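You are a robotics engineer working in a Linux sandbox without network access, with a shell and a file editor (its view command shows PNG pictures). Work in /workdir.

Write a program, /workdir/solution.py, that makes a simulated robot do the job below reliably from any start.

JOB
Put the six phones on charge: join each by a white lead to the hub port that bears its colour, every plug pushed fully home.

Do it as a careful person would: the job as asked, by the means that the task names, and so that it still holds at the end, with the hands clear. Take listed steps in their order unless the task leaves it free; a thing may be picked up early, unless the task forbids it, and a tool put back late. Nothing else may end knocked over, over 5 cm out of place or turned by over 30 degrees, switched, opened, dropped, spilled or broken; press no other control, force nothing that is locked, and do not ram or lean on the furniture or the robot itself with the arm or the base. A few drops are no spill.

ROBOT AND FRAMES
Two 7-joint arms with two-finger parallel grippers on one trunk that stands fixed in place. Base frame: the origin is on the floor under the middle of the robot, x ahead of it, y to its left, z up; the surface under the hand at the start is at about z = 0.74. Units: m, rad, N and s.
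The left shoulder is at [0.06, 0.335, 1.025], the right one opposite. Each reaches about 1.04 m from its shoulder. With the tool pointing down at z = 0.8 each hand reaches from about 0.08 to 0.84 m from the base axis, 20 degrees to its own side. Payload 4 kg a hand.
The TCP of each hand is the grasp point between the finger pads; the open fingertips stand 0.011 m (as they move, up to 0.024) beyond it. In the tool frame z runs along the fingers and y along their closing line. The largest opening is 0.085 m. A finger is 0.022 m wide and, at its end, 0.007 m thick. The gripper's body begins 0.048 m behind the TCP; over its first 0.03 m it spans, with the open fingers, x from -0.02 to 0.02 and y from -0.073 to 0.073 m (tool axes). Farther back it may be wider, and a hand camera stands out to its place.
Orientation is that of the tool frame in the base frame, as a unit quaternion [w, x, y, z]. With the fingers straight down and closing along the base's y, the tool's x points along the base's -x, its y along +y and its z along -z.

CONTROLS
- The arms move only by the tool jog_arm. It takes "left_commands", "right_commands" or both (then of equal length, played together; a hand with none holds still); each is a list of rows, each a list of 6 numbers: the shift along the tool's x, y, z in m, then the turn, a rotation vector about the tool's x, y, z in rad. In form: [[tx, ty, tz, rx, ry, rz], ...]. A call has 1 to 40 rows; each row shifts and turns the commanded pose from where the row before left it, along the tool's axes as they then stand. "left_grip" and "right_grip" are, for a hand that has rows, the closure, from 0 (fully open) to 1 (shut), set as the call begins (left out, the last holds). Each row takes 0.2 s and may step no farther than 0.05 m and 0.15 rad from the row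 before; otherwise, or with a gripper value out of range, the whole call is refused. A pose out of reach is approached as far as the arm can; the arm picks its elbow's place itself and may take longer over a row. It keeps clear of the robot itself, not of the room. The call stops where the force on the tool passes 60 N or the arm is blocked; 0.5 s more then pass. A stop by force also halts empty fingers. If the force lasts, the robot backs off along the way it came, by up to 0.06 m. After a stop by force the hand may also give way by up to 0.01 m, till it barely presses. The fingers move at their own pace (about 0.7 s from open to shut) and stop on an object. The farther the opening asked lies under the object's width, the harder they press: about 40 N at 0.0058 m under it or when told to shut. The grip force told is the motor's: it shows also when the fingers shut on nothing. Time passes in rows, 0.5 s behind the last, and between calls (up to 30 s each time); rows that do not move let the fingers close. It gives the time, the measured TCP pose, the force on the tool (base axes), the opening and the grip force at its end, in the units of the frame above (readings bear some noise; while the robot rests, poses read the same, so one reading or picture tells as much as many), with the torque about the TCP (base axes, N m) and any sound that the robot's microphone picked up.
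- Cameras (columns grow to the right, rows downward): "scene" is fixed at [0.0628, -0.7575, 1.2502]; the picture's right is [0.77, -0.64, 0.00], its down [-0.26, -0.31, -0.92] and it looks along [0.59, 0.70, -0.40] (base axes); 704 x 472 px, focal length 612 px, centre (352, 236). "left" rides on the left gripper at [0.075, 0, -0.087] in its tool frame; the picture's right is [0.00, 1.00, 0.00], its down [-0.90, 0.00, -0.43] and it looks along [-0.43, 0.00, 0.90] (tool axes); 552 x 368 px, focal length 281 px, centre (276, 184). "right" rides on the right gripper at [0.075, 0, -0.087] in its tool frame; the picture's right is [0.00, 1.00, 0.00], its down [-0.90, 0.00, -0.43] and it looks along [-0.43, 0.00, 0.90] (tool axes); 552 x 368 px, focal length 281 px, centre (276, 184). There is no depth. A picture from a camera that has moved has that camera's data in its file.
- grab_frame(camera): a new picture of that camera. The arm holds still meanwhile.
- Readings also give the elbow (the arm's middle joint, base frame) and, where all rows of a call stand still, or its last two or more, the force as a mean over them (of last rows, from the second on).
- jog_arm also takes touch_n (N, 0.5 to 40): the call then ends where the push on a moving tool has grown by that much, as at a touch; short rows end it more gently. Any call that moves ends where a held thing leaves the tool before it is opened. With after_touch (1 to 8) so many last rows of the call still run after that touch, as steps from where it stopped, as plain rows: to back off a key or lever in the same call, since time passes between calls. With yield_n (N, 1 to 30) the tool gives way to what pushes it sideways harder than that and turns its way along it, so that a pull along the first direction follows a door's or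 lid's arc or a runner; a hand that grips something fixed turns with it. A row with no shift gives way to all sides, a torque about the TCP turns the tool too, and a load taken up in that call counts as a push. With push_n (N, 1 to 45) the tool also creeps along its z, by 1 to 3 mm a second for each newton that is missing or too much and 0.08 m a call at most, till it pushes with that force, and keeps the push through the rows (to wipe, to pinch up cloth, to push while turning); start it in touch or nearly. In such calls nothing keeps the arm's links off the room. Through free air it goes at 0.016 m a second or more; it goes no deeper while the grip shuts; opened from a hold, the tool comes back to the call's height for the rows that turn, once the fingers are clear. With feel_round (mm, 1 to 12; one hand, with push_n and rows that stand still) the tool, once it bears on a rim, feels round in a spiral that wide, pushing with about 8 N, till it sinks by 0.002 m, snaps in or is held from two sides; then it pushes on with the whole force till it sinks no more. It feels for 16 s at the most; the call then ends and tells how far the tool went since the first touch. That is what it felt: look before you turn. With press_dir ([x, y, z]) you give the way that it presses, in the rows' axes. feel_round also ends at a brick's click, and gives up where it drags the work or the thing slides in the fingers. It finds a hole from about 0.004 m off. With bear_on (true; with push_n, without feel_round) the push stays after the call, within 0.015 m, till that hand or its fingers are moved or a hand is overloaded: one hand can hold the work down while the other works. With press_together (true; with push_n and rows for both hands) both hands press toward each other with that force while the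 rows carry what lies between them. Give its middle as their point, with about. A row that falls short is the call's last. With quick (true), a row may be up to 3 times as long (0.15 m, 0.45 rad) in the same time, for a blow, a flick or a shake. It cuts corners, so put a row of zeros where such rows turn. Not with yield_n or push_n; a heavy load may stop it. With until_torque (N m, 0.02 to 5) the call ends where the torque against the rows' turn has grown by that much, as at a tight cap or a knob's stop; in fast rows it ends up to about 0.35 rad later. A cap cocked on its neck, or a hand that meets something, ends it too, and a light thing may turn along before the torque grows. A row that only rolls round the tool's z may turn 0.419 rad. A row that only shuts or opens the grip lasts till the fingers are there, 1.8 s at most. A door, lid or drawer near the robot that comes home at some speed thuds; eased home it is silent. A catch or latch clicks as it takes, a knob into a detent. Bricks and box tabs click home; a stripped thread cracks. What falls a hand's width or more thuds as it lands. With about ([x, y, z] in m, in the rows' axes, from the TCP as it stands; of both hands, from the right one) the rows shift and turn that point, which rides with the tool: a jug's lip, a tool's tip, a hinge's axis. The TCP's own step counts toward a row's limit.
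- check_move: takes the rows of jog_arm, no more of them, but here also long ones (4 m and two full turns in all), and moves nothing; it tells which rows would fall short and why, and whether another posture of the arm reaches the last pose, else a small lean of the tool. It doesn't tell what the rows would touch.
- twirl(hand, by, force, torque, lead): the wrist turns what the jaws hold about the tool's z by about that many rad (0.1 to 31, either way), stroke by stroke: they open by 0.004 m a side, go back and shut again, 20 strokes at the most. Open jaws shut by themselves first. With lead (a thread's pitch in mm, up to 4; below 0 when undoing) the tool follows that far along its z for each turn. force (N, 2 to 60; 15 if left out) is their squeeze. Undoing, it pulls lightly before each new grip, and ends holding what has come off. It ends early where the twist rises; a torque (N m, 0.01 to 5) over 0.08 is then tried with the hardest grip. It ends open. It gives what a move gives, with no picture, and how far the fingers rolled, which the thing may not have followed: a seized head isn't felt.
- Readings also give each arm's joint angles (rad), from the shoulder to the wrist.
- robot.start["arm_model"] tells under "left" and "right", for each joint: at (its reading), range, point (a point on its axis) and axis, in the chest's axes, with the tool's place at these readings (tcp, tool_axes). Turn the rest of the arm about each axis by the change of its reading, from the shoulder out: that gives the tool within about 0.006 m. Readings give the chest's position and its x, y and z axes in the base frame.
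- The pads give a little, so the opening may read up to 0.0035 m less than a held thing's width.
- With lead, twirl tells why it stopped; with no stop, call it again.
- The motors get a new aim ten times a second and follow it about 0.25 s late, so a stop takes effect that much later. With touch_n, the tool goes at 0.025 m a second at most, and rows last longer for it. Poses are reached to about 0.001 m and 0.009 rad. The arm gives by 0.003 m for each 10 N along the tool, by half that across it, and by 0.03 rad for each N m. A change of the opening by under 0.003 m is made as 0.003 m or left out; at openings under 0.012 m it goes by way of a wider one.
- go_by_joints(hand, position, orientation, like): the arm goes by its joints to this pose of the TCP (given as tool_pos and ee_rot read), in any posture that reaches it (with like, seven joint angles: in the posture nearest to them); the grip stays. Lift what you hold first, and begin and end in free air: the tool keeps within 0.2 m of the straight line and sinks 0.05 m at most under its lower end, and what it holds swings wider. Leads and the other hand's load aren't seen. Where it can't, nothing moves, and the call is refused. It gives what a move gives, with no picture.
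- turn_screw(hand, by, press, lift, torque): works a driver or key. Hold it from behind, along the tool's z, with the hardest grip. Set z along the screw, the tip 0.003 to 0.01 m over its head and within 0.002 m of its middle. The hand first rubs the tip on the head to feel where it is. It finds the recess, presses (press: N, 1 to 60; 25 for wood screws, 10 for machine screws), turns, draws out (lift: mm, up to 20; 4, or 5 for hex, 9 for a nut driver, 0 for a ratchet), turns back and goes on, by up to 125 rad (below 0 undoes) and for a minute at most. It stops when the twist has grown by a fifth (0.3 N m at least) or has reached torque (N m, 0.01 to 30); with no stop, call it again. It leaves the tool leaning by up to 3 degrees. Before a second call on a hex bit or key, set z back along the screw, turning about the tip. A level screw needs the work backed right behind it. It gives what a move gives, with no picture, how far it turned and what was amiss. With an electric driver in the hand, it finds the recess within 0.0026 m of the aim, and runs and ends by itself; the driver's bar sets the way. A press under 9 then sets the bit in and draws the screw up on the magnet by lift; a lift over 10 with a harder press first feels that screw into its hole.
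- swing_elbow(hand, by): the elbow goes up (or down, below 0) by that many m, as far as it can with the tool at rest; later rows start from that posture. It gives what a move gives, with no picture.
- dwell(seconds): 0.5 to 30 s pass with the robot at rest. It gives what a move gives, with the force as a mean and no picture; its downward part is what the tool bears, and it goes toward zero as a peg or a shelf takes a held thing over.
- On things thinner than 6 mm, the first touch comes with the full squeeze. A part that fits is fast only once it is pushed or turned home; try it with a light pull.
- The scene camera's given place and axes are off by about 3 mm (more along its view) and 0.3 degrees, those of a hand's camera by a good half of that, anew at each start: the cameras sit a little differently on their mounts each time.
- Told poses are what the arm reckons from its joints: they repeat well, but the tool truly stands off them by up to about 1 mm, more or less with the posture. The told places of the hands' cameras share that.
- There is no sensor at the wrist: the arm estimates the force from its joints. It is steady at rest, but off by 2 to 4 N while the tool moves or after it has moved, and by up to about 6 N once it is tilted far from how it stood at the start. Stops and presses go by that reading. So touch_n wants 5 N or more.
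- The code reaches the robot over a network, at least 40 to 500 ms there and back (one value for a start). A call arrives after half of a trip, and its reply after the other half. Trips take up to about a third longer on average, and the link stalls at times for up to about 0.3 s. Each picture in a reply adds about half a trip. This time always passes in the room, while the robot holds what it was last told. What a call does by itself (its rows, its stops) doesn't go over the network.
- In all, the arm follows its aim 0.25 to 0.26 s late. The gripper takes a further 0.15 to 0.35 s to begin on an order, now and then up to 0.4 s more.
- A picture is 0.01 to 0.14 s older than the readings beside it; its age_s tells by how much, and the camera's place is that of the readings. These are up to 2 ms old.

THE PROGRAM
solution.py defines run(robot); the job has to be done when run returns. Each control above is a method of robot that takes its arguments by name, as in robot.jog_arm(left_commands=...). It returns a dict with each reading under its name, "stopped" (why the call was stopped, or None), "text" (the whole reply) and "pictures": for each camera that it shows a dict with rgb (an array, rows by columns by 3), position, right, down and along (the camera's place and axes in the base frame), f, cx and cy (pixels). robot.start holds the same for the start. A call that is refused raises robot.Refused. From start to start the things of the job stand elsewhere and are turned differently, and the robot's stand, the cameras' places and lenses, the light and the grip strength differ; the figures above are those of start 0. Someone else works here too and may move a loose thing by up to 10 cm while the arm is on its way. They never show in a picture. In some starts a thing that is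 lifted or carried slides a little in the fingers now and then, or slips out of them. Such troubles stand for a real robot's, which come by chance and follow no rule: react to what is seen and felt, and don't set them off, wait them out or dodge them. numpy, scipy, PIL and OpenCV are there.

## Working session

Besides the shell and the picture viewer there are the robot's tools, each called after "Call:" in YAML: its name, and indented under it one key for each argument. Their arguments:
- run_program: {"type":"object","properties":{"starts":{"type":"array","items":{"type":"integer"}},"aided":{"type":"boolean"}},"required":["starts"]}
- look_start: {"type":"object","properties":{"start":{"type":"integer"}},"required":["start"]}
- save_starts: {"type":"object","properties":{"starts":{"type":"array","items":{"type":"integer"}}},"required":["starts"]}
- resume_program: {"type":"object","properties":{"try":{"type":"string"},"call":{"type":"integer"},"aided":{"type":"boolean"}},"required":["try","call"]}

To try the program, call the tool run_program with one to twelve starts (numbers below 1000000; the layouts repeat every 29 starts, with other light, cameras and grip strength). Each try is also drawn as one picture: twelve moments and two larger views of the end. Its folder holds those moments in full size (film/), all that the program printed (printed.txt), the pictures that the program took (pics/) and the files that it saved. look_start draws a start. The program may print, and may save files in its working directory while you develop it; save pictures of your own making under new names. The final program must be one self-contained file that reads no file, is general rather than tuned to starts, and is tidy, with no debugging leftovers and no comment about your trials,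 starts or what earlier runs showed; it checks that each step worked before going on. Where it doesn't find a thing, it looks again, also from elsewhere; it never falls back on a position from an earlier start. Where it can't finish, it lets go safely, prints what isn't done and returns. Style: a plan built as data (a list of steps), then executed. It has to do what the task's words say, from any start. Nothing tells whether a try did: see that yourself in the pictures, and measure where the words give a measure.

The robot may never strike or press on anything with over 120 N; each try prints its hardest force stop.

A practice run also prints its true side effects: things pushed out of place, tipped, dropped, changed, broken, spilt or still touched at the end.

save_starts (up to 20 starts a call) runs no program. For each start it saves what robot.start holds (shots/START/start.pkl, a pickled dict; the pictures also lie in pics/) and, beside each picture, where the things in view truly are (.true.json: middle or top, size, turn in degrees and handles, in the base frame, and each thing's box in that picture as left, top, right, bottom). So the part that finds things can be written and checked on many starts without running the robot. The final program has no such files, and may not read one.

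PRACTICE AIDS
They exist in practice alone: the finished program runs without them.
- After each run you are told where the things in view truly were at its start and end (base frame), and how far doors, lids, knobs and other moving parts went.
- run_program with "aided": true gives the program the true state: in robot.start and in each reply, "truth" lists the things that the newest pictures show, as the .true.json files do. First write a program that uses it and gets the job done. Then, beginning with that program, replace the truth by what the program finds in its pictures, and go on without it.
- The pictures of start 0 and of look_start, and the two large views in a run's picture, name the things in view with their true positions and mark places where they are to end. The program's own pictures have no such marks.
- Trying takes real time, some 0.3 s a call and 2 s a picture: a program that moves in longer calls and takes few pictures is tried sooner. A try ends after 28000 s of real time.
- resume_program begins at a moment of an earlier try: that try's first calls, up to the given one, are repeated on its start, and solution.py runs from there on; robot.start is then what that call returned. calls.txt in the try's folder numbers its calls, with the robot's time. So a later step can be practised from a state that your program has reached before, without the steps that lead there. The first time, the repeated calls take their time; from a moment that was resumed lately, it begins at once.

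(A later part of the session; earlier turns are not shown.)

```bash
cd /workdir && ls && wc -l src/*.py && cat src/a_base.py src/b_arm.py
```

```text
build.py
dev.py
exp1.py
exp2.py
exp3.py
exp4.py
exp_old.py
geo.py
ins.py
kin.py
lib0.py
mock.py
mont.py
pics
runs
shots
solution.py
src
src_old1
src_old2
start0
stats.py
t1.py
t10.py
t11.py
t12.py
t13.py
t14.py
t15.py
t16.py
t17.py
t18.py
t19.py
t2.py
t20.py
t21.py
t22.py
t23.py
t23b.py
t24.py
t25.py
t26.py
t27.py
t3.py
t4.py
t5.py
t6.py
t7.py
t8.py
t9.py
up.py
v
  106 src/a_base.py
  237 src/b_arm.py
  147 src/c_view.py
  140 src/d_site.py
  293 src/e_plugs.py
  205 src/f_hand.py
  499 src/g_job.py
   59 src/h_plan.py
   75 src/z_dev.py
 1761 total
"""Join six phones to the hub ports of their colours with six white leads.

For each phone a lead is lifted off the table by one plug, so that the other plug hangs straight
down. The second hand takes that plug, the first hand lets go and takes its own plug again as it
hangs. Both plugs then point down in the same known grip, and are pushed home one after the other.
"""
import functools
import heapq
import itertools
from dataclasses import dataclass

import cv2
import numpy as np
from scipy.optimize import least_squares, linear_sum_assignment
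from scipy.spatial.transform import Rotation

MM = 0.001
X, Y, Z = np.eye(3)


class Setback(Exception):
    """A step did not work out."""


class NoWay(Setback):
    """The arm has no safe way to a pose."""


class Slipped(Setback):
    """A plug has left the fingers."""


# ---------------------------------------------------------------- geometry

def vec(*values):
    return np.array(values, float)


def unit(v):
    return v / np.linalg.norm(v, axis=-1, keepdims=True)


def norm(v):
    return float(np.linalg.norm(v))


def turn(axis, degrees):
    return Rotation.from_rotvec(axis * np.radians(degrees)).as_matrix()


def wrap(angle, period=360.0):
    return (angle + period / 2) % period - period / 2


def bearing(v):
    return float(np.degrees(np.arctan2(v[1], v[0])))


def along(heading):
    return turn(Z, heading) @ X


def underhand(heading, lean):
    """Tool axes with the fingers leaning from straight down toward a heading, camera beneath."""
    return turn(Z, heading) @ turn(Y, -lean) @ np.diag([-1.0, 1.0, -1.0])


def overhand(heading, lean):
    """The same with the camera on top."""
    return underhand(heading, lean) @ turn(Z, 180)


@dataclass
class Pose:
    pos: np.ndarray
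    rot: np.ndarray

    def point(self, local):
        return self.pos + np.asarray(local) @ self.rot.T

    def local(self, point):
        return (np.asarray(point) - self.pos) @ self.rot

    def __mul__(self, inner):
        return Pose(self.point(inner.pos), self.rot @ inner.rot)

    def inverse(self):
        return Pose(-self.pos @ self.rot, self.rot.T)

    def shifted(self, shift):
        return Pose(self.pos + shift, self.rot)

    def backed(self, distance):
        return self.shifted(-distance * self.rot[:, 2])

    def turned(self, rot, about):
        return Pose(about + rot @ (self.pos - about), rot @ self.rot)

    def turn_to(self, other):
        return Rotation.from_matrix(self.rot.T @ other.rot).as_rotvec()

    def toward(self, other, share):
        part = Rotation.from_rotvec(share * self.turn_to(other)).as_matrix()
        return Pose(self.pos + share * (other.pos - self.pos), self.rot @ part)


# ---------------------------------------------------------------- arms

WRIST = 0.3095          # from the middle of the wrist to the TCP
FULL_OPENING = 0.085
CAMERA = vec(0.075, 0, -0.087)
FINGER_END = 0.024      # how far the nearly shut fingers stand beyond the TCP
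PAD_HALF = 0.011


def zyz_angles(rot):
    """Both sets of z-y-z angles of a stack of rotations."""
    a = np.arctan2(rot[:, 1, 2], rot[:, 0, 2])
    b = np.arccos(np.clip(rot[:, 2, 2], -1, 1))
    c = np.arctan2(rot[:, 2, 1], -rot[:, 2, 0])
    return np.stack([a, b, c], 1), np.stack([a + np.pi, -b, c + np.pi], 1)


class Arm:
    """Kinematics and rough shape of one arm; all methods work on stacks of postures."""

    SWIVELS = np.radians(np.arange(-72, 73, 12))
    # Balls that cover the wrist and the gripper: x, y, z in the tool frame, and radius.
    HAND = np.array([
        [0, 0, -0.265, 0.046], [0, 0, -0.215, 0.046], [0, 0, -0.17, 0.046], [0, 0, -0.125, 0.042],
        [0.055, 0.025, -0.165, 0.025], [0.055, -0.025, -0.165, 0.025], [0.08, 0, -0.1, 0.022],
        [-0.048, 0, -0.11, 0.02], [0, 0.025, -0.085, 0.036], [0, -0.025, -0.085, 0.036],
        [0, 0.046, -0.052, 0.021], [0, -0.046, -0.052, 0.021]])

    def __init__(self, model, chest):
        self.low, self.high = np.array(model["range"]).T
        self.points = np.array(model["point"]) + chest
        self.axes = unit(np.array(model["axis"]))
        self.tcp = np.array(model["tcp"]) + chest
        self.tool = Rotation.from_matrix(np.array(model["tool_axes"]).T).as_matrix()
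        upright = self.chain(-np.array([model["at"]]))
        self.tcp, self.tool, self.points, self.axes = (part[0] for part in upright)
        self.shoulder = self.points[1]
        self.upper = self.points[3, 2] - self.points[1, 2]
        self.fore = self.points[5, 2] - self.points[3, 2]

    def chain(self, q):
        """TCP, tool axes, joint points and joint axes."""
        rot, shift = np.tile(np.eye(3), (len(q), 1, 1)), np.zeros((len(q), 3))
        points, axes = [], []
        for point, axis, angle in zip(self.points, self.axes, q.T):
            points.append(rot @ point + shift)
            axes.append(rot @ axis)
            k = np.cross(np.eye(3), axis)
            angle = angle[:, None, None]
            rot = rot @ (np.eye(3) + np.sin(angle) * k + (1 - np.cos(angle)) * (k @ k))
            shift = points[-1] - rot @ point
        return rot @ self.tcp + shift, rot @ self.tool, np.stack(points, 1), np.stack(axes, 1)

    def _miss(self, q, pose):
        tcp, tool, points, axes = self.chain(q)
        twist = Rotation.from_matrix(pose.rot @ tool.transpose(0, 2, 1)).as_rotvec()
        jacobian = np.concatenate([np.cross(axes, tcp[:, None] - points), 0.3 * axes], 2)
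        return np.hstack([pose.pos - tcp, 0.3 * twist]), jacobian.transpose(0, 2, 1)

    def postures(self, pose):
        """Postures that reach a pose, and how awkward each one is."""
        reach = pose.backed(WRIST).pos - self.shoulder
        span, out = norm(reach), unit(reach)
        if not 0.24 < span < self.upper + self.fore - 0.004:
            return np.zeros((0, 7)), np.zeros(0)
        mid = (self.upper ** 2 - self.fore ** 2 + span ** 2) / (2 * span)
        up = unit(Z - out * out[2])
        circle = np.outer(np.cos(self.SWIVELS), up) + np.outer(np.sin(self.SWIVELS), np.cross(up, out))
        elbow = mid * out + np.sqrt(self.upper ** 2 - mid ** 2) * circle
        upper, fore = unit(elbow), unit(reach - elbow)
        hinge = unit(np.cross(upper, fore))
        at_shoulder = np.stack([np.cross(hinge, upper), hinge, upper], 2)
        at_elbow = np.stack([np.cross(hinge, fore), hinge, fore], 2)
        at_wrist = at_elbow.transpose(0, 2, 1) @ pose.rot @ self.tool.T
        bend = np.arccos((upper * fore).sum(1))[:, None]
        q = np.vstack([np.hstack([a, bend, b])
                       for a in zyz_angles(at_shoulder) for b in zyz_angles(at_wrist)])
        q = wrap(q * np.sign(self.axes.sum(1)), 2 * np.pi)
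        for _ in range(5):
            miss, jac = self._miss(q, pose)
            pull = np.linalg.solve(jac @ jac.transpose(0, 2, 1) + 1e-4 * np.eye(6), miss[..., None])
            q = q + np.clip((jac.transpose(0, 2, 1) @ pull)[..., 0], -0.2, 0.2)
        miss, jac = self._miss(q, pose)
        room = np.minimum(q - self.low, self.high - q)
        agility = np.linalg.svd(jac, compute_uv=False)[:, -1]
        cost = (12 * (np.maximum(0, 0.45 - room) ** 2).sum(1) + 1.2 * np.tile(self.SWIVELS, 4) ** 2
                + 20 * np.maximum(0, 0.08 - agility) + 0.05 * (q[:, [2, 4]] ** 2).sum(1) + 0.3 * (q[:, 5] < 0))
        good = (np.linalg.norm(miss, axis=1) < 0.5 * MM) & (room.min(1) > 0.04)
        return q[good], cost[good]

    def balls(self, q, opening):
        """Middles and radii of balls that cover the arm."""
        tcp, tool, points, _ = self.chain(q)
        side = opening / 2
        end = FINGER_END - 0.013 * (opening / FULL_OPENING) ** 3
        fingers = [[x, sign * (side + out), end + z, radius] for sign in (1, -1) for x, out, z, radius in (
            (0, 0.014, -0.048, 0.016), (0, 0.007, -0.025, 0.012),
            (0.006, 0.003, -0.005, 0.005), (-0.006, 0.003, -0.005, 0.005))]
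        hand = np.vstack([self.HAND, fingers])
        links = [points[:, a] + share * (points[:, b] - points[:, a])
                 for a, b in ((1, 3), (3, 5)) for share in (0.25, 0.5, 0.75, 1)]
        middles = np.concatenate([np.stack(links, 1), tcp[:, None] + hand[:, :3] @ tool.transpose(0, 2, 1)], 1)
        return middles, np.concatenate([np.full(len(links), 0.052), hand[:, 3]])


@dataclass
class Block:
    """A box to keep clear of: its corners in a frame, and the gap wanted."""
    frame: Pose
    low: tuple
    high: tuple
    gap: float

    def distance(self, points):
        local = self.frame.local(points)
        outside = np.maximum(self.low - local, local - self.high)
        return np.linalg.norm(np.maximum(outside, 0), axis=-1) + np.minimum(outside.max(-1), 0)


BASE = Pose(np.zeros(3), np.eye(3))
TRUNK = Block(BASE, (-0.09, -0.04, 0), (-0.02, 0.04, 1.8), 0.04)
ARM_GAP = 0.03


class Planner:
    """Finds chains of postures between which an arm can go by its joints without touching anything."""

    # Ways that are tried: the number of legs, how far the hand rises midway, and how far the fingers are raised.
    BENDS = ((1, 0, 0), (2, 0, 0), (3, 0, 0), (2, 0.08, 0), (3, 0, 25), (4, 0, 45), (4, 0.06, 0), (6, 0, 0),
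             (6, 0, 25), (6, 0, 50), (6, -0.08, 30), (4, 0.16, 0))

    def __init__(self, arm, opening, blocks, other_balls, sway):
        self.arm, self.opening, self.blocks, self.other = arm, opening, blocks, other_balls
        self.sway = sway    # by how much more than needed the tool may turn on its way
        self.gaps = np.array([block.gap for block in blocks] + [ARM_GAP, ARM_GAP])

    def clearance(self, q):
        """For each posture: the gap to each block, to the other arm, and from the hand to its own shoulder."""
        middles, radii = self.arm.balls(q, self.opening)
        gaps = [(block.distance(middles) - radii).min(1) for block in self.blocks]
        column = self.arm.shoulder - np.outer([0, 0.08, 0.16, 0.24], Z)
        for first, (others, sizes) in ((0, self.other), (7, (column, np.full(4, 0.055)))):
            apart = np.linalg.norm(middles[:, first:, None] - others, axis=-1)
            gaps.append((apart - radii[first:, None] - sizes).min((1, 2)))
        return np.stack(gaps, 1)

    def postures(self, pose):
        q, cost = self.arm.postures(pose)
        if not len(q):
            return q, cost
        gaps = self.clearance(q)
        cost = cost + 25 * np.maximum(0, self.gaps - gaps).sum(1)
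        free = gaps.min(1) > -2 * MM
        return q[free], cost[free]

    def effort(self, *poses):
        """How awkward it is to reach all these poses; infinite where one is out of reach."""
        return sum(self.postures(pose)[1].min(initial=np.inf) for pose in poses)

    def _passes(self, q0, q1, stray, tether):
        q = np.linspace(q0, q1, int(np.abs(q1 - q0).max() / 0.06) + 3)
        tcp, tool = self.arm.chain(q)[:2]
        line = tcp[-1] - tcp[0]
        share = np.clip((tcp - tcp[0]) @ line / (line @ line + 1e-9), 0, 1)
        if np.linalg.norm(tcp - tcp[0] - np.outer(share, line), axis=1).max() > stray:
            return False
        if tcp[:, 2].min() < min(tcp[0, 2], tcp[-1, 2]) - 0.04:
            return False
        turned = [np.arccos(np.clip(((tool * end).sum((1, 2)) - 1) / 2, -1, 1)) for end in (tool[0], tool[-1])]
        free_to_spin = tether is None and tool[:, 2, 2].max() < -0.8
        if (turned[0] + turned[1] - turned[0][-1]).max() > self.sway and not free_to_spin:
            return False
        if tether is not None:
            stretch = np.linalg.norm(tcp - tether[0], axis=1)
            if stretch.max() > max(tether[1], stretch[0] + 0.01):
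                return False
        gaps = self.clearance(q)
        return bool((gaps >= np.minimum(self.gaps, np.minimum(gaps[0], gaps[-1])) - 4 * MM).all())

    def _through(self, q0, layers, passes):
        """The cheapest chain of postures, one from each layer, whose legs all pass; None if none is found."""
        layers, edges, tested = [(q0[None], 0)] + layers, [], {}
        for (a, _), (b, cost) in zip(layers, layers[1:]):
            change = np.abs(a[:, None] - b)
            edges.append(0.6 * change.max(2) + 0.1 * change.sum(2) + cost * (1 if b is layers[-1][0] else 0.3))
        for _ in range(25 * len(edges)):
            picks, total = cheapest_chain(edges)
            if np.isinf(total):
                break
            for k, edge in enumerate(zip(picks, picks[1:])):
                if (k, edge) not in tested:
                    tested[k, edge] = passes(layers[k][0][edge[0]], layers[k + 1][0][edge[1]])
                if not tested[k, edge]:
                    edges[k][edge] = np.inf
                    break
            else:
                return [q[pick] for (q, _), pick in zip(layers[1:], picks[1:])]
        return None

    def route(self, start, q0, goal, stray, tether, then=None):
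        """Poses and postures to go through, the goal last; from there the pose then is to be easy to reach.

        Stray is how far the hand may leave the straight line; tether is a point and how far it may get from it."""
        if tether is not None and norm(goal.pos - tether[0]) > max(tether[1], norm(start.pos - tether[0])):
            raise NoWay("the lead is too short")
        ends, cost = self.postures(goal)
        later, more = self.arm.postures(then or goal)
        if then and len(later):
            cost = 0.5 * cost + (1.5 * np.abs(ends[:, None] - later).max(2, initial=0) + more).min(1)
        for slack, (legs, rise, lean) in itertools.product((1, 5) if len(ends) else (), self.BENDS):
            poses = []
            for share in np.arange(1, legs) / legs:
                pose, bulge = start.toward(goal, share), np.sin(np.pi * share)
                lifted = turn(unit(np.cross(pose.rot[:, 2], Z) + 1e-9), lean * bulge)
                poses.append(Pose(pose.pos + rise * bulge * Z, lifted @ pose.rot))
            easy = cost < cost.min() + slack
            layers = [self.postures(pose) for pose in poses] + [(ends[easy], cost[easy])]
            if all(len(q) for q, _ in layers):
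                chain = self._through(q0, layers, lambda a, b: self._passes(a, b, stray, tether))
                if chain:
                    return list(zip(poses + [goal], chain))
        raise NoWay(f"no safe way to {np.round(goal.pos, 3)}")


def cheapest_chain(edges):
    """The cheapest way through layers that are joined by these tables of costs."""
    total, parents = np.zeros(1), []
    for table in edges:
        through = total[:, None] + table
        parents.append(through.argmin(0))
        total = through.min(0)
    picks = [int(total.argmin())]
    for parent in reversed(parents):
        picks.append(int(parent[picks[-1]]))
    return picks[::-1], float(total.min())
```

```bash
cd /workdir && cat src/c_view.py src/d_site.py
```

```text
# ---------------------------------------------------------------- pictures

class View:
    """A picture, with the camera that took it from the point eye."""

    def __init__(self, shot, eye):
        self.rgb = shot["rgb"].astype(np.float32)
        self.grey = self.rgb @ np.float32([0.5, 0.35, 0.15])
        self.axes = np.array([shot["right"], shot["down"], shot["along"]])
        self.eye = eye
        self.lens = np.array([[shot["f"], 0, shot["cx"] - 0.5], [0, shot["f"], shot["cy"] - 0.5], [0, 0, 1]])

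    def edge_ways(self):
        """For each pixel a vector at twice the angle of the slope there; its length is near 1 on any clear edge."""
        smooth = cv2.GaussianBlur(self.rgb, (0, 0), 0.7)
        slope = cv2.Sobel(smooth, -1, 1, 0) + 1j * cv2.Sobel(smooth, -1, 0, 1)
        power = (np.abs(slope) ** 2).sum(2)
        scale = np.maximum(power, 0.5 * cv2.dilate(power, np.ones((3, 3)))) + 3 * np.percentile(power, 40) + 30
        ways = (slope ** 2).sum(2) / scale
        return np.dstack([ways.real, ways.imag]).astype(np.float32)

    def project(self, points):
        seen = (np.asarray(points) - self.eye) @ (self.lens @ self.axes).T
        return seen[..., :2] / seen[..., 2:]

    def sees(self, point, border=6):
        pixel, size = self.project(point), vec(*self.grey.shape[::-1])
        return (point - self.eye) @ self.axes[2] > 0 and (pixel > border).all() and (pixel < size - border).all()

    def sample(self, pixels):
        u, v = np.moveaxis(pixels.astype(np.float32), -1, 0)
        return cv2.remap(self.rgb, u, v, cv2.INTER_CUBIC, borderMode=cv2.BORDER_REPLICATE)

    def flatten(self, sheet, image=None):
        """The picture as if painted on a sheet; black where the sheet is out of view."""
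        rays = np.column_stack([sheet.step * sheet.frame.rot[:, 1], sheet.step * sheet.frame.rot[:, 0],
                                sheet.point(0, 0) - self.eye])
        return cv2.warpPerspective(self.rgb if image is None else image, self.lens @ self.axes @ rays,
                                   sheet.shape[::-1], flags=cv2.INTER_LINEAR | cv2.WARP_INVERSE_MAP)


class Sheet:
    """A grid round the origin of a frame: rows run along the frame's x, columns along its y."""

    def __init__(self, frame, half_x, half_y, step):
        self.frame, self.step = frame, step
        self.middle = np.round(vec(half_x, half_y) / step).astype(int)
        self.shape = tuple(int(n) for n in 2 * self.middle + 1)

    def point(self, row, column):
        return self.frame.point(np.append((vec(row, column) - self.middle) * self.step, 0))

    def mean(self, image, size, at=(0, 0)):
        """For each cell, the mean over a rectangle of this size that lies off the cell by at."""
        def comb(length):
            cells = length / self.step
            reach = int(np.ceil(cells / 2 - 0.5))
            weights = np.clip(cells / 2 + 0.5 - np.abs(np.arange(-reach, reach + 1)), 0, 1)
            return (weights / weights.sum()).astype(np.float32)
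        means = cv2.sepFilter2D(image, -1, comb(size[1]), comb(size[0]))
        if at == (0, 0):
            return means
        shift = np.float32([[1, 0, -at[1] / self.step], [0, 1, -at[0] / self.step]])
        return cv2.warpAffine(means, shift, self.shape[::-1])

    def only_middle(self, score, reach):
        """The score with all that lies farther than reach from the origin made worthless."""
        steps = int(reach / self.step)
        window = tuple(slice(middle - steps, middle + steps + 1) for middle in self.middle)
        kept = np.full(self.shape, score.min())
        kept[window] = score[window]
        return kept

    def peak(self, score):
        """The place and the height of the highest score."""
        row, column = np.unravel_index(score.argmax(), score.shape)
        shifts = []
        for line, k in ((score[:, column], row), (score[row], column)):
            a, b, c = line[k - 1:k + 2] if 0 < k < len(line) - 1 else (0, 1, 0)
            shifts.append(0.5 * (c - a) / max(2 * b - a - c, 1e-9))
        return self.point(row + shifts[0], column + shifts[1]), float(score[row, column])


def meeting_point(views, points):
    """Where the lines from the cameras through these points meet, and by how much they miss."""
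    across = [np.eye(3) - np.outer(d, d) for d in (unit(p - view.eye) for view, p in zip(views, points))]
    spot = np.linalg.solve(sum(across), sum(m @ view.eye for m, view in zip(across, views)))
    return spot, max(norm(m @ (spot - view.eye)) for m, view in zip(across, views))


def saturation(rgb):
    return (rgb.max(-1) - rgb.min(-1)) / (rgb.max(-1) + 25)


def seek_edges(view, starts, ends, brighter, reach, trust=1.0):
    """Look across short stretches for an edge that, with this much trust, is brighter on the side of these points.

    Gives the pixel where each edge was found, its normal, and how steep it is."""
    a, b = view.project(starts), view.project(ends)
    middle = (a + b) / 2
    normal = unit(b - a) @ np.array([[0.0, 1], [-1, 0]])
    normal *= np.sign(((view.project(brighter) - middle) * normal).sum(1))[:, None]
    steps = np.arange(-reach - 0.75, reach + 0.76, 0.25)
    profile = np.mean([view.sample((middle + share * (b - a))[:, None] + steps[:, None] * normal[:, None])
                       for share in (-0.4, -0.2, 0, 0.2, 0.4)], 0)
    change = profile[:, 6:] - profile[:, :-6]
    slope = np.sqrt((change ** 2).mean(2)) * np.where(change.sum(2) > 0, 1, 1 - np.reshape(trust, (-1, 1)))
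    before, top, after = slope[:, :-2], slope[:, 1:-1], slope[:, 2:]
    crests = top * ((top >= before) & (top >= after))
    best = (np.sqrt(crests) * np.exp(-0.5 * (steps[4:-4] / reach) ** 2)).argmax(1)
    before, top, after, crest = (part[np.arange(len(best)), best] for part in (before, top, after, crests))
    nudge = np.clip(0.5 * (after - before) / np.maximum(2 * top - before - after, 1e-6), -1, 1)
    return middle + (steps[best + 4] + 0.25 * nudge)[:, None] * normal, normal, crest


def stretches(start, end, count):
    """A line cut into equal stretches: their starts and their ends."""
    cuts = np.linspace(start, end, count + 1)
    return cuts[:-1], cuts[1:]


def find_mount(shot, tool):
    """The camera's place in the tool frame, from the grey strips on the sides of the open fingers."""
    inner, outer, rear = 44.35 * MM, 49.52 * MM, -26.06 * MM
    pieces, brighter = [], []
    for side in (1, -1):
        for start, end, count in (((inner, rear + 0.002), (inner, rear + 0.03), 8),
                                  ((outer, rear + 0.002), (outer, rear + 0.02), 5),
                                  ((inner + 0.0008, rear), (outer - 0.0008, rear), 3)):
            pieces.append(stretches(*(vec(PAD_HALF, side * y, z) for y, z in (start, end)), count))
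            brighter += [vec(PAD_HALF, side * (inner + outer) / 2, rear + 0.015)] * count
    starts, ends = (tool.point(np.vstack(part)) for part in zip(*pieces))
    view = View(shot, tool.point(CAMERA))

    def misses(shift):
        view.eye = tool.point(CAMERA + shift * MM)
        return ((view.project((starts + ends) / 2) - pixels) * normals).sum(1)

    shift = np.zeros(3)
    for reach in (12, 5, 2):
        view.eye = tool.point(CAMERA + shift * MM)
        pixels, normals, _ = seek_edges(view, starts, ends, tool.point(brighter), reach)
        shift = least_squares(misses, shift, loss="cauchy", f_scale=reach / 4).x
    return CAMERA + shift * MM if np.median(np.abs(misses(shift))) < 0.4 else None


# ---------------------------------------------------------------- the hub and the phones

TABLE_ABOUT = 0.74
HUB_HEIGHT = 0.041
PORT_ROW = (np.arange(6) - 2.5) * 0.042
LABEL_SIZE, LABEL_OFF = (0.010, 0.034), -0.026
HUES = {"red": 0, "orange": 25, "yellow": 50, "green": 130, "blue": 222, "purple": 272}


@dataclass(frozen=True)
class Kind:
    """A kind of plug. Sizes are thickness, width and length: x, y and z of the plug's own frame,
    whose origin is the middle of the body's front face and whose z points to the tip."""
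    name: str
    body: tuple
    tip: tuple
    hole: tuple


LARGE = Kind("large", (0.008, 0.016, 0.021), (0.0045, 0.012, 0.009), (0.006, 0.0135))
SMALL = Kind("small", (0.0065, 0.0124, 0.0195), (0.0026, 0.0082, 0.0066), (0.0035, 0.0094))


def find_hub(view):
    """The frame of the hub's top, from its row of coloured labels on white; None if it is not in view."""
    colour = saturation(view.rgb)
    white = np.clip(view.rgb.min(2) / (0.8 * np.percentile(view.grey, 99)), 0, 1)
    best = (0.33, None)
    for heading in sorted(range(-30, 31, 3), key=abs):
        sheet = Sheet(Pose(vec(0.5, 0, TABLE_ABOUT + HUB_HEIGHT), turn(Z, heading)), 0.4, 0.55, 2 * MM)
        flat_colour, flat_white = view.flatten(sheet, colour), view.flatten(sheet, white)
        label = sheet.mean(flat_colour, LABEL_SIZE, (LABEL_OFF, 0))
        beside = sheet.mean(flat_colour, LABEL_SIZE, (LABEL_OFF / 2, 0))
        top = np.minimum(*(sheet.mean(flat_white, (0.008, 0.04), (x, 0)) for x in (-0.011, 0.011)))
        port = np.sqrt(np.maximum(label - beside, 0)) * top
        row = sum(sheet.mean(port, (sheet.step, sheet.step), (0, y)) for y in PORT_ROW) / len(PORT_ROW)
        place, score = sheet.peak(row)
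        if score > best[0]:
            best = (score, Pose(place, sheet.frame.rot))
    return best[1]


def spot_hole(view, near, kind, reach):
    """The middle of a socket for this kind of plug, in the plane of the frame near; None if it doesn't show.

    A socket is darker than its rim on all four sides."""
    if not view.sees(near.pos, 12):
        return None
    depth, width = kind.hole
    band = 0.7 * MM
    sheet = Sheet(near, reach + 0.006, reach + 0.01, 0.15 * MM)
    flat = view.flatten(sheet, np.log(view.rgb.mean(2) + 20))
    rises = []
    for size, at in (((band, width - 2 * MM), X[:2]), ((depth - MM, band), Y[:2])):
        for side in (1, -1):
            rim, inside = (sheet.mean(flat, size, tuple(side * at * (vec(depth, width) + way * band) / 2))
                           for way in (1, -1))
            rises.append(np.maximum(rim - inside, 0))
    place, contrast = sheet.peak(sheet.only_middle(np.prod(rises, 0) ** 0.25, reach))
    spot_hole.c=contrast  # DEV
    inside = np.abs(near.local(place)).max() < reach - 2 * sheet.step
    return place if inside and contrast > 0.13 else None


def locate_hole(views, near, kind, reach):
    """The middle of a socket from two views or more; None if they don't agree on one."""
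    seen = [(view, spot_hole(view, near, kind, reach)) for view in views]
    seen = [(view, place) for view, place in seen if place is not None]
    if len(seen) < 2:
        return None
    place, miss = meeting_point(*zip(*seen))
    return place if miss < 1.2 * MM else None


def measure_hub(views, rough):
    """The frame of the hub's top, from its ports; None if too few of them show."""
    found = [(y, locate_hole(views, rough.shifted(y * rough.rot[:, 1]), LARGE, 0.012)) for y in PORT_ROW]
    found = [(y, place) for y, place in found if place is not None]
    if len(found) < 4:
        return None
    slope, middle = np.polyfit([y for y, _ in found], np.array([place for _, place in found]), 1)
    if max(norm(middle + y * slope - place) for y, place in found) > 3 * MM:
        return None
    return Pose(middle, turn(Z, bearing(slope) - 90))


def find_sockets(views, hub):
    """The middles of the sockets in the phones' tops: colourless spots in a coloured edge."""
    colours = [saturation(view.rgb) for view in views]
    sheets, scores = [], []
    for height in np.arange(0.08, 0.18, 0.004):
        sheet = Sheet(hub.shifted(hub.rot @ vec(0.12, 0, height)), 0.13, 0.24, MM)
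        answers = []
        for view, colour in zip(views, colours):
            flat = view.flatten(sheet, colour)
            around = [sheet.mean(flat, (0.005, 0.01), (0, y)) for y in (-0.013, 0.013)]
            around += [sheet.mean(flat, (0.0015, 0.012), (x, 0)) + 0.1 for x in (-0.0042, 0.0042)]
            answers.append(np.min(around, 0) - sheet.mean(flat, (0.004, 0.01)))
        sheets.append(sheet)
        scores.append(np.sort(answers, 0)[-2])
    scores, sockets = np.array(scores), []
    while scores.max() > 0.1 and len(sockets) < len(PORT_ROW):
        level, row, column = np.unravel_index(scores.argmax(), scores.shape)
        scores[:, max(row - 25, 0):row + 25, max(column - 35, 0):column + 35] = 0
        place = locate_hole(views, Pose(sheets[level].point(row, column), hub.rot), SMALL, 0.004)
        if place is not None:
            sockets.append(place)
    return sockets


def hue_at(views, frame, half_x, half_y, white):
    """The hue, in degrees, of the most colourful part of a patch."""
    sheet = Sheet(frame, half_x, half_y, 0.5 * MM)
    pixels = np.vstack([view.flatten(sheet).reshape(-1, 3) for view in views]) / white
    chroma = pixels.max(1) - pixels.min(1)
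    colour = np.median(pixels[chroma >= np.percentile(chroma, 60)], 0)
    return float(cv2.cvtColor(np.float32([[colour]]), cv2.COLOR_RGB2HSV)[0, 0, 0])


def name_colours(hues):
    """One colour name for each hue, no name twice; None if the hues don't fit the names."""
    misfit = np.abs(wrap(np.array(hues)[:, None] - np.array(list(HUES.values()))))
    rows, columns = linear_sum_assignment(misfit ** 2)
    return [list(HUES)[k] for k in columns] if misfit[rows, columns].max() < 30 else None


def read_colours(views, hub, sockets):
    """The hub's ports and the phones' sockets by colour and kind of plug; None if a colour is unclear."""
    strip = Sheet(hub.shifted(0.012 * hub.rot[:, 0]), 0.004, 0.12, MM)
    white = np.median(np.vstack([view.flatten(strip).reshape(-1, 3) for view in views]), 0)
    ports = [hub.point([0, y, 0]) for y in PORT_ROW]
    labels = name_colours([hue_at(views, Pose(port + LABEL_OFF * hub.rot[:, 0], hub.rot), 0.004, 0.015, white)
                           for port in ports])
    cases = name_colours([hue_at(views, Pose(socket, hub.rot), 0.003, 0.02, white) for socket in sockets])
    if not labels or not cases:
        return None
    return {(colour, kind): place for kind, colours, places in ((LARGE, labels, ports), (SMALL, cases, sockets))
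            for colour, place in zip(colours, places)}
```

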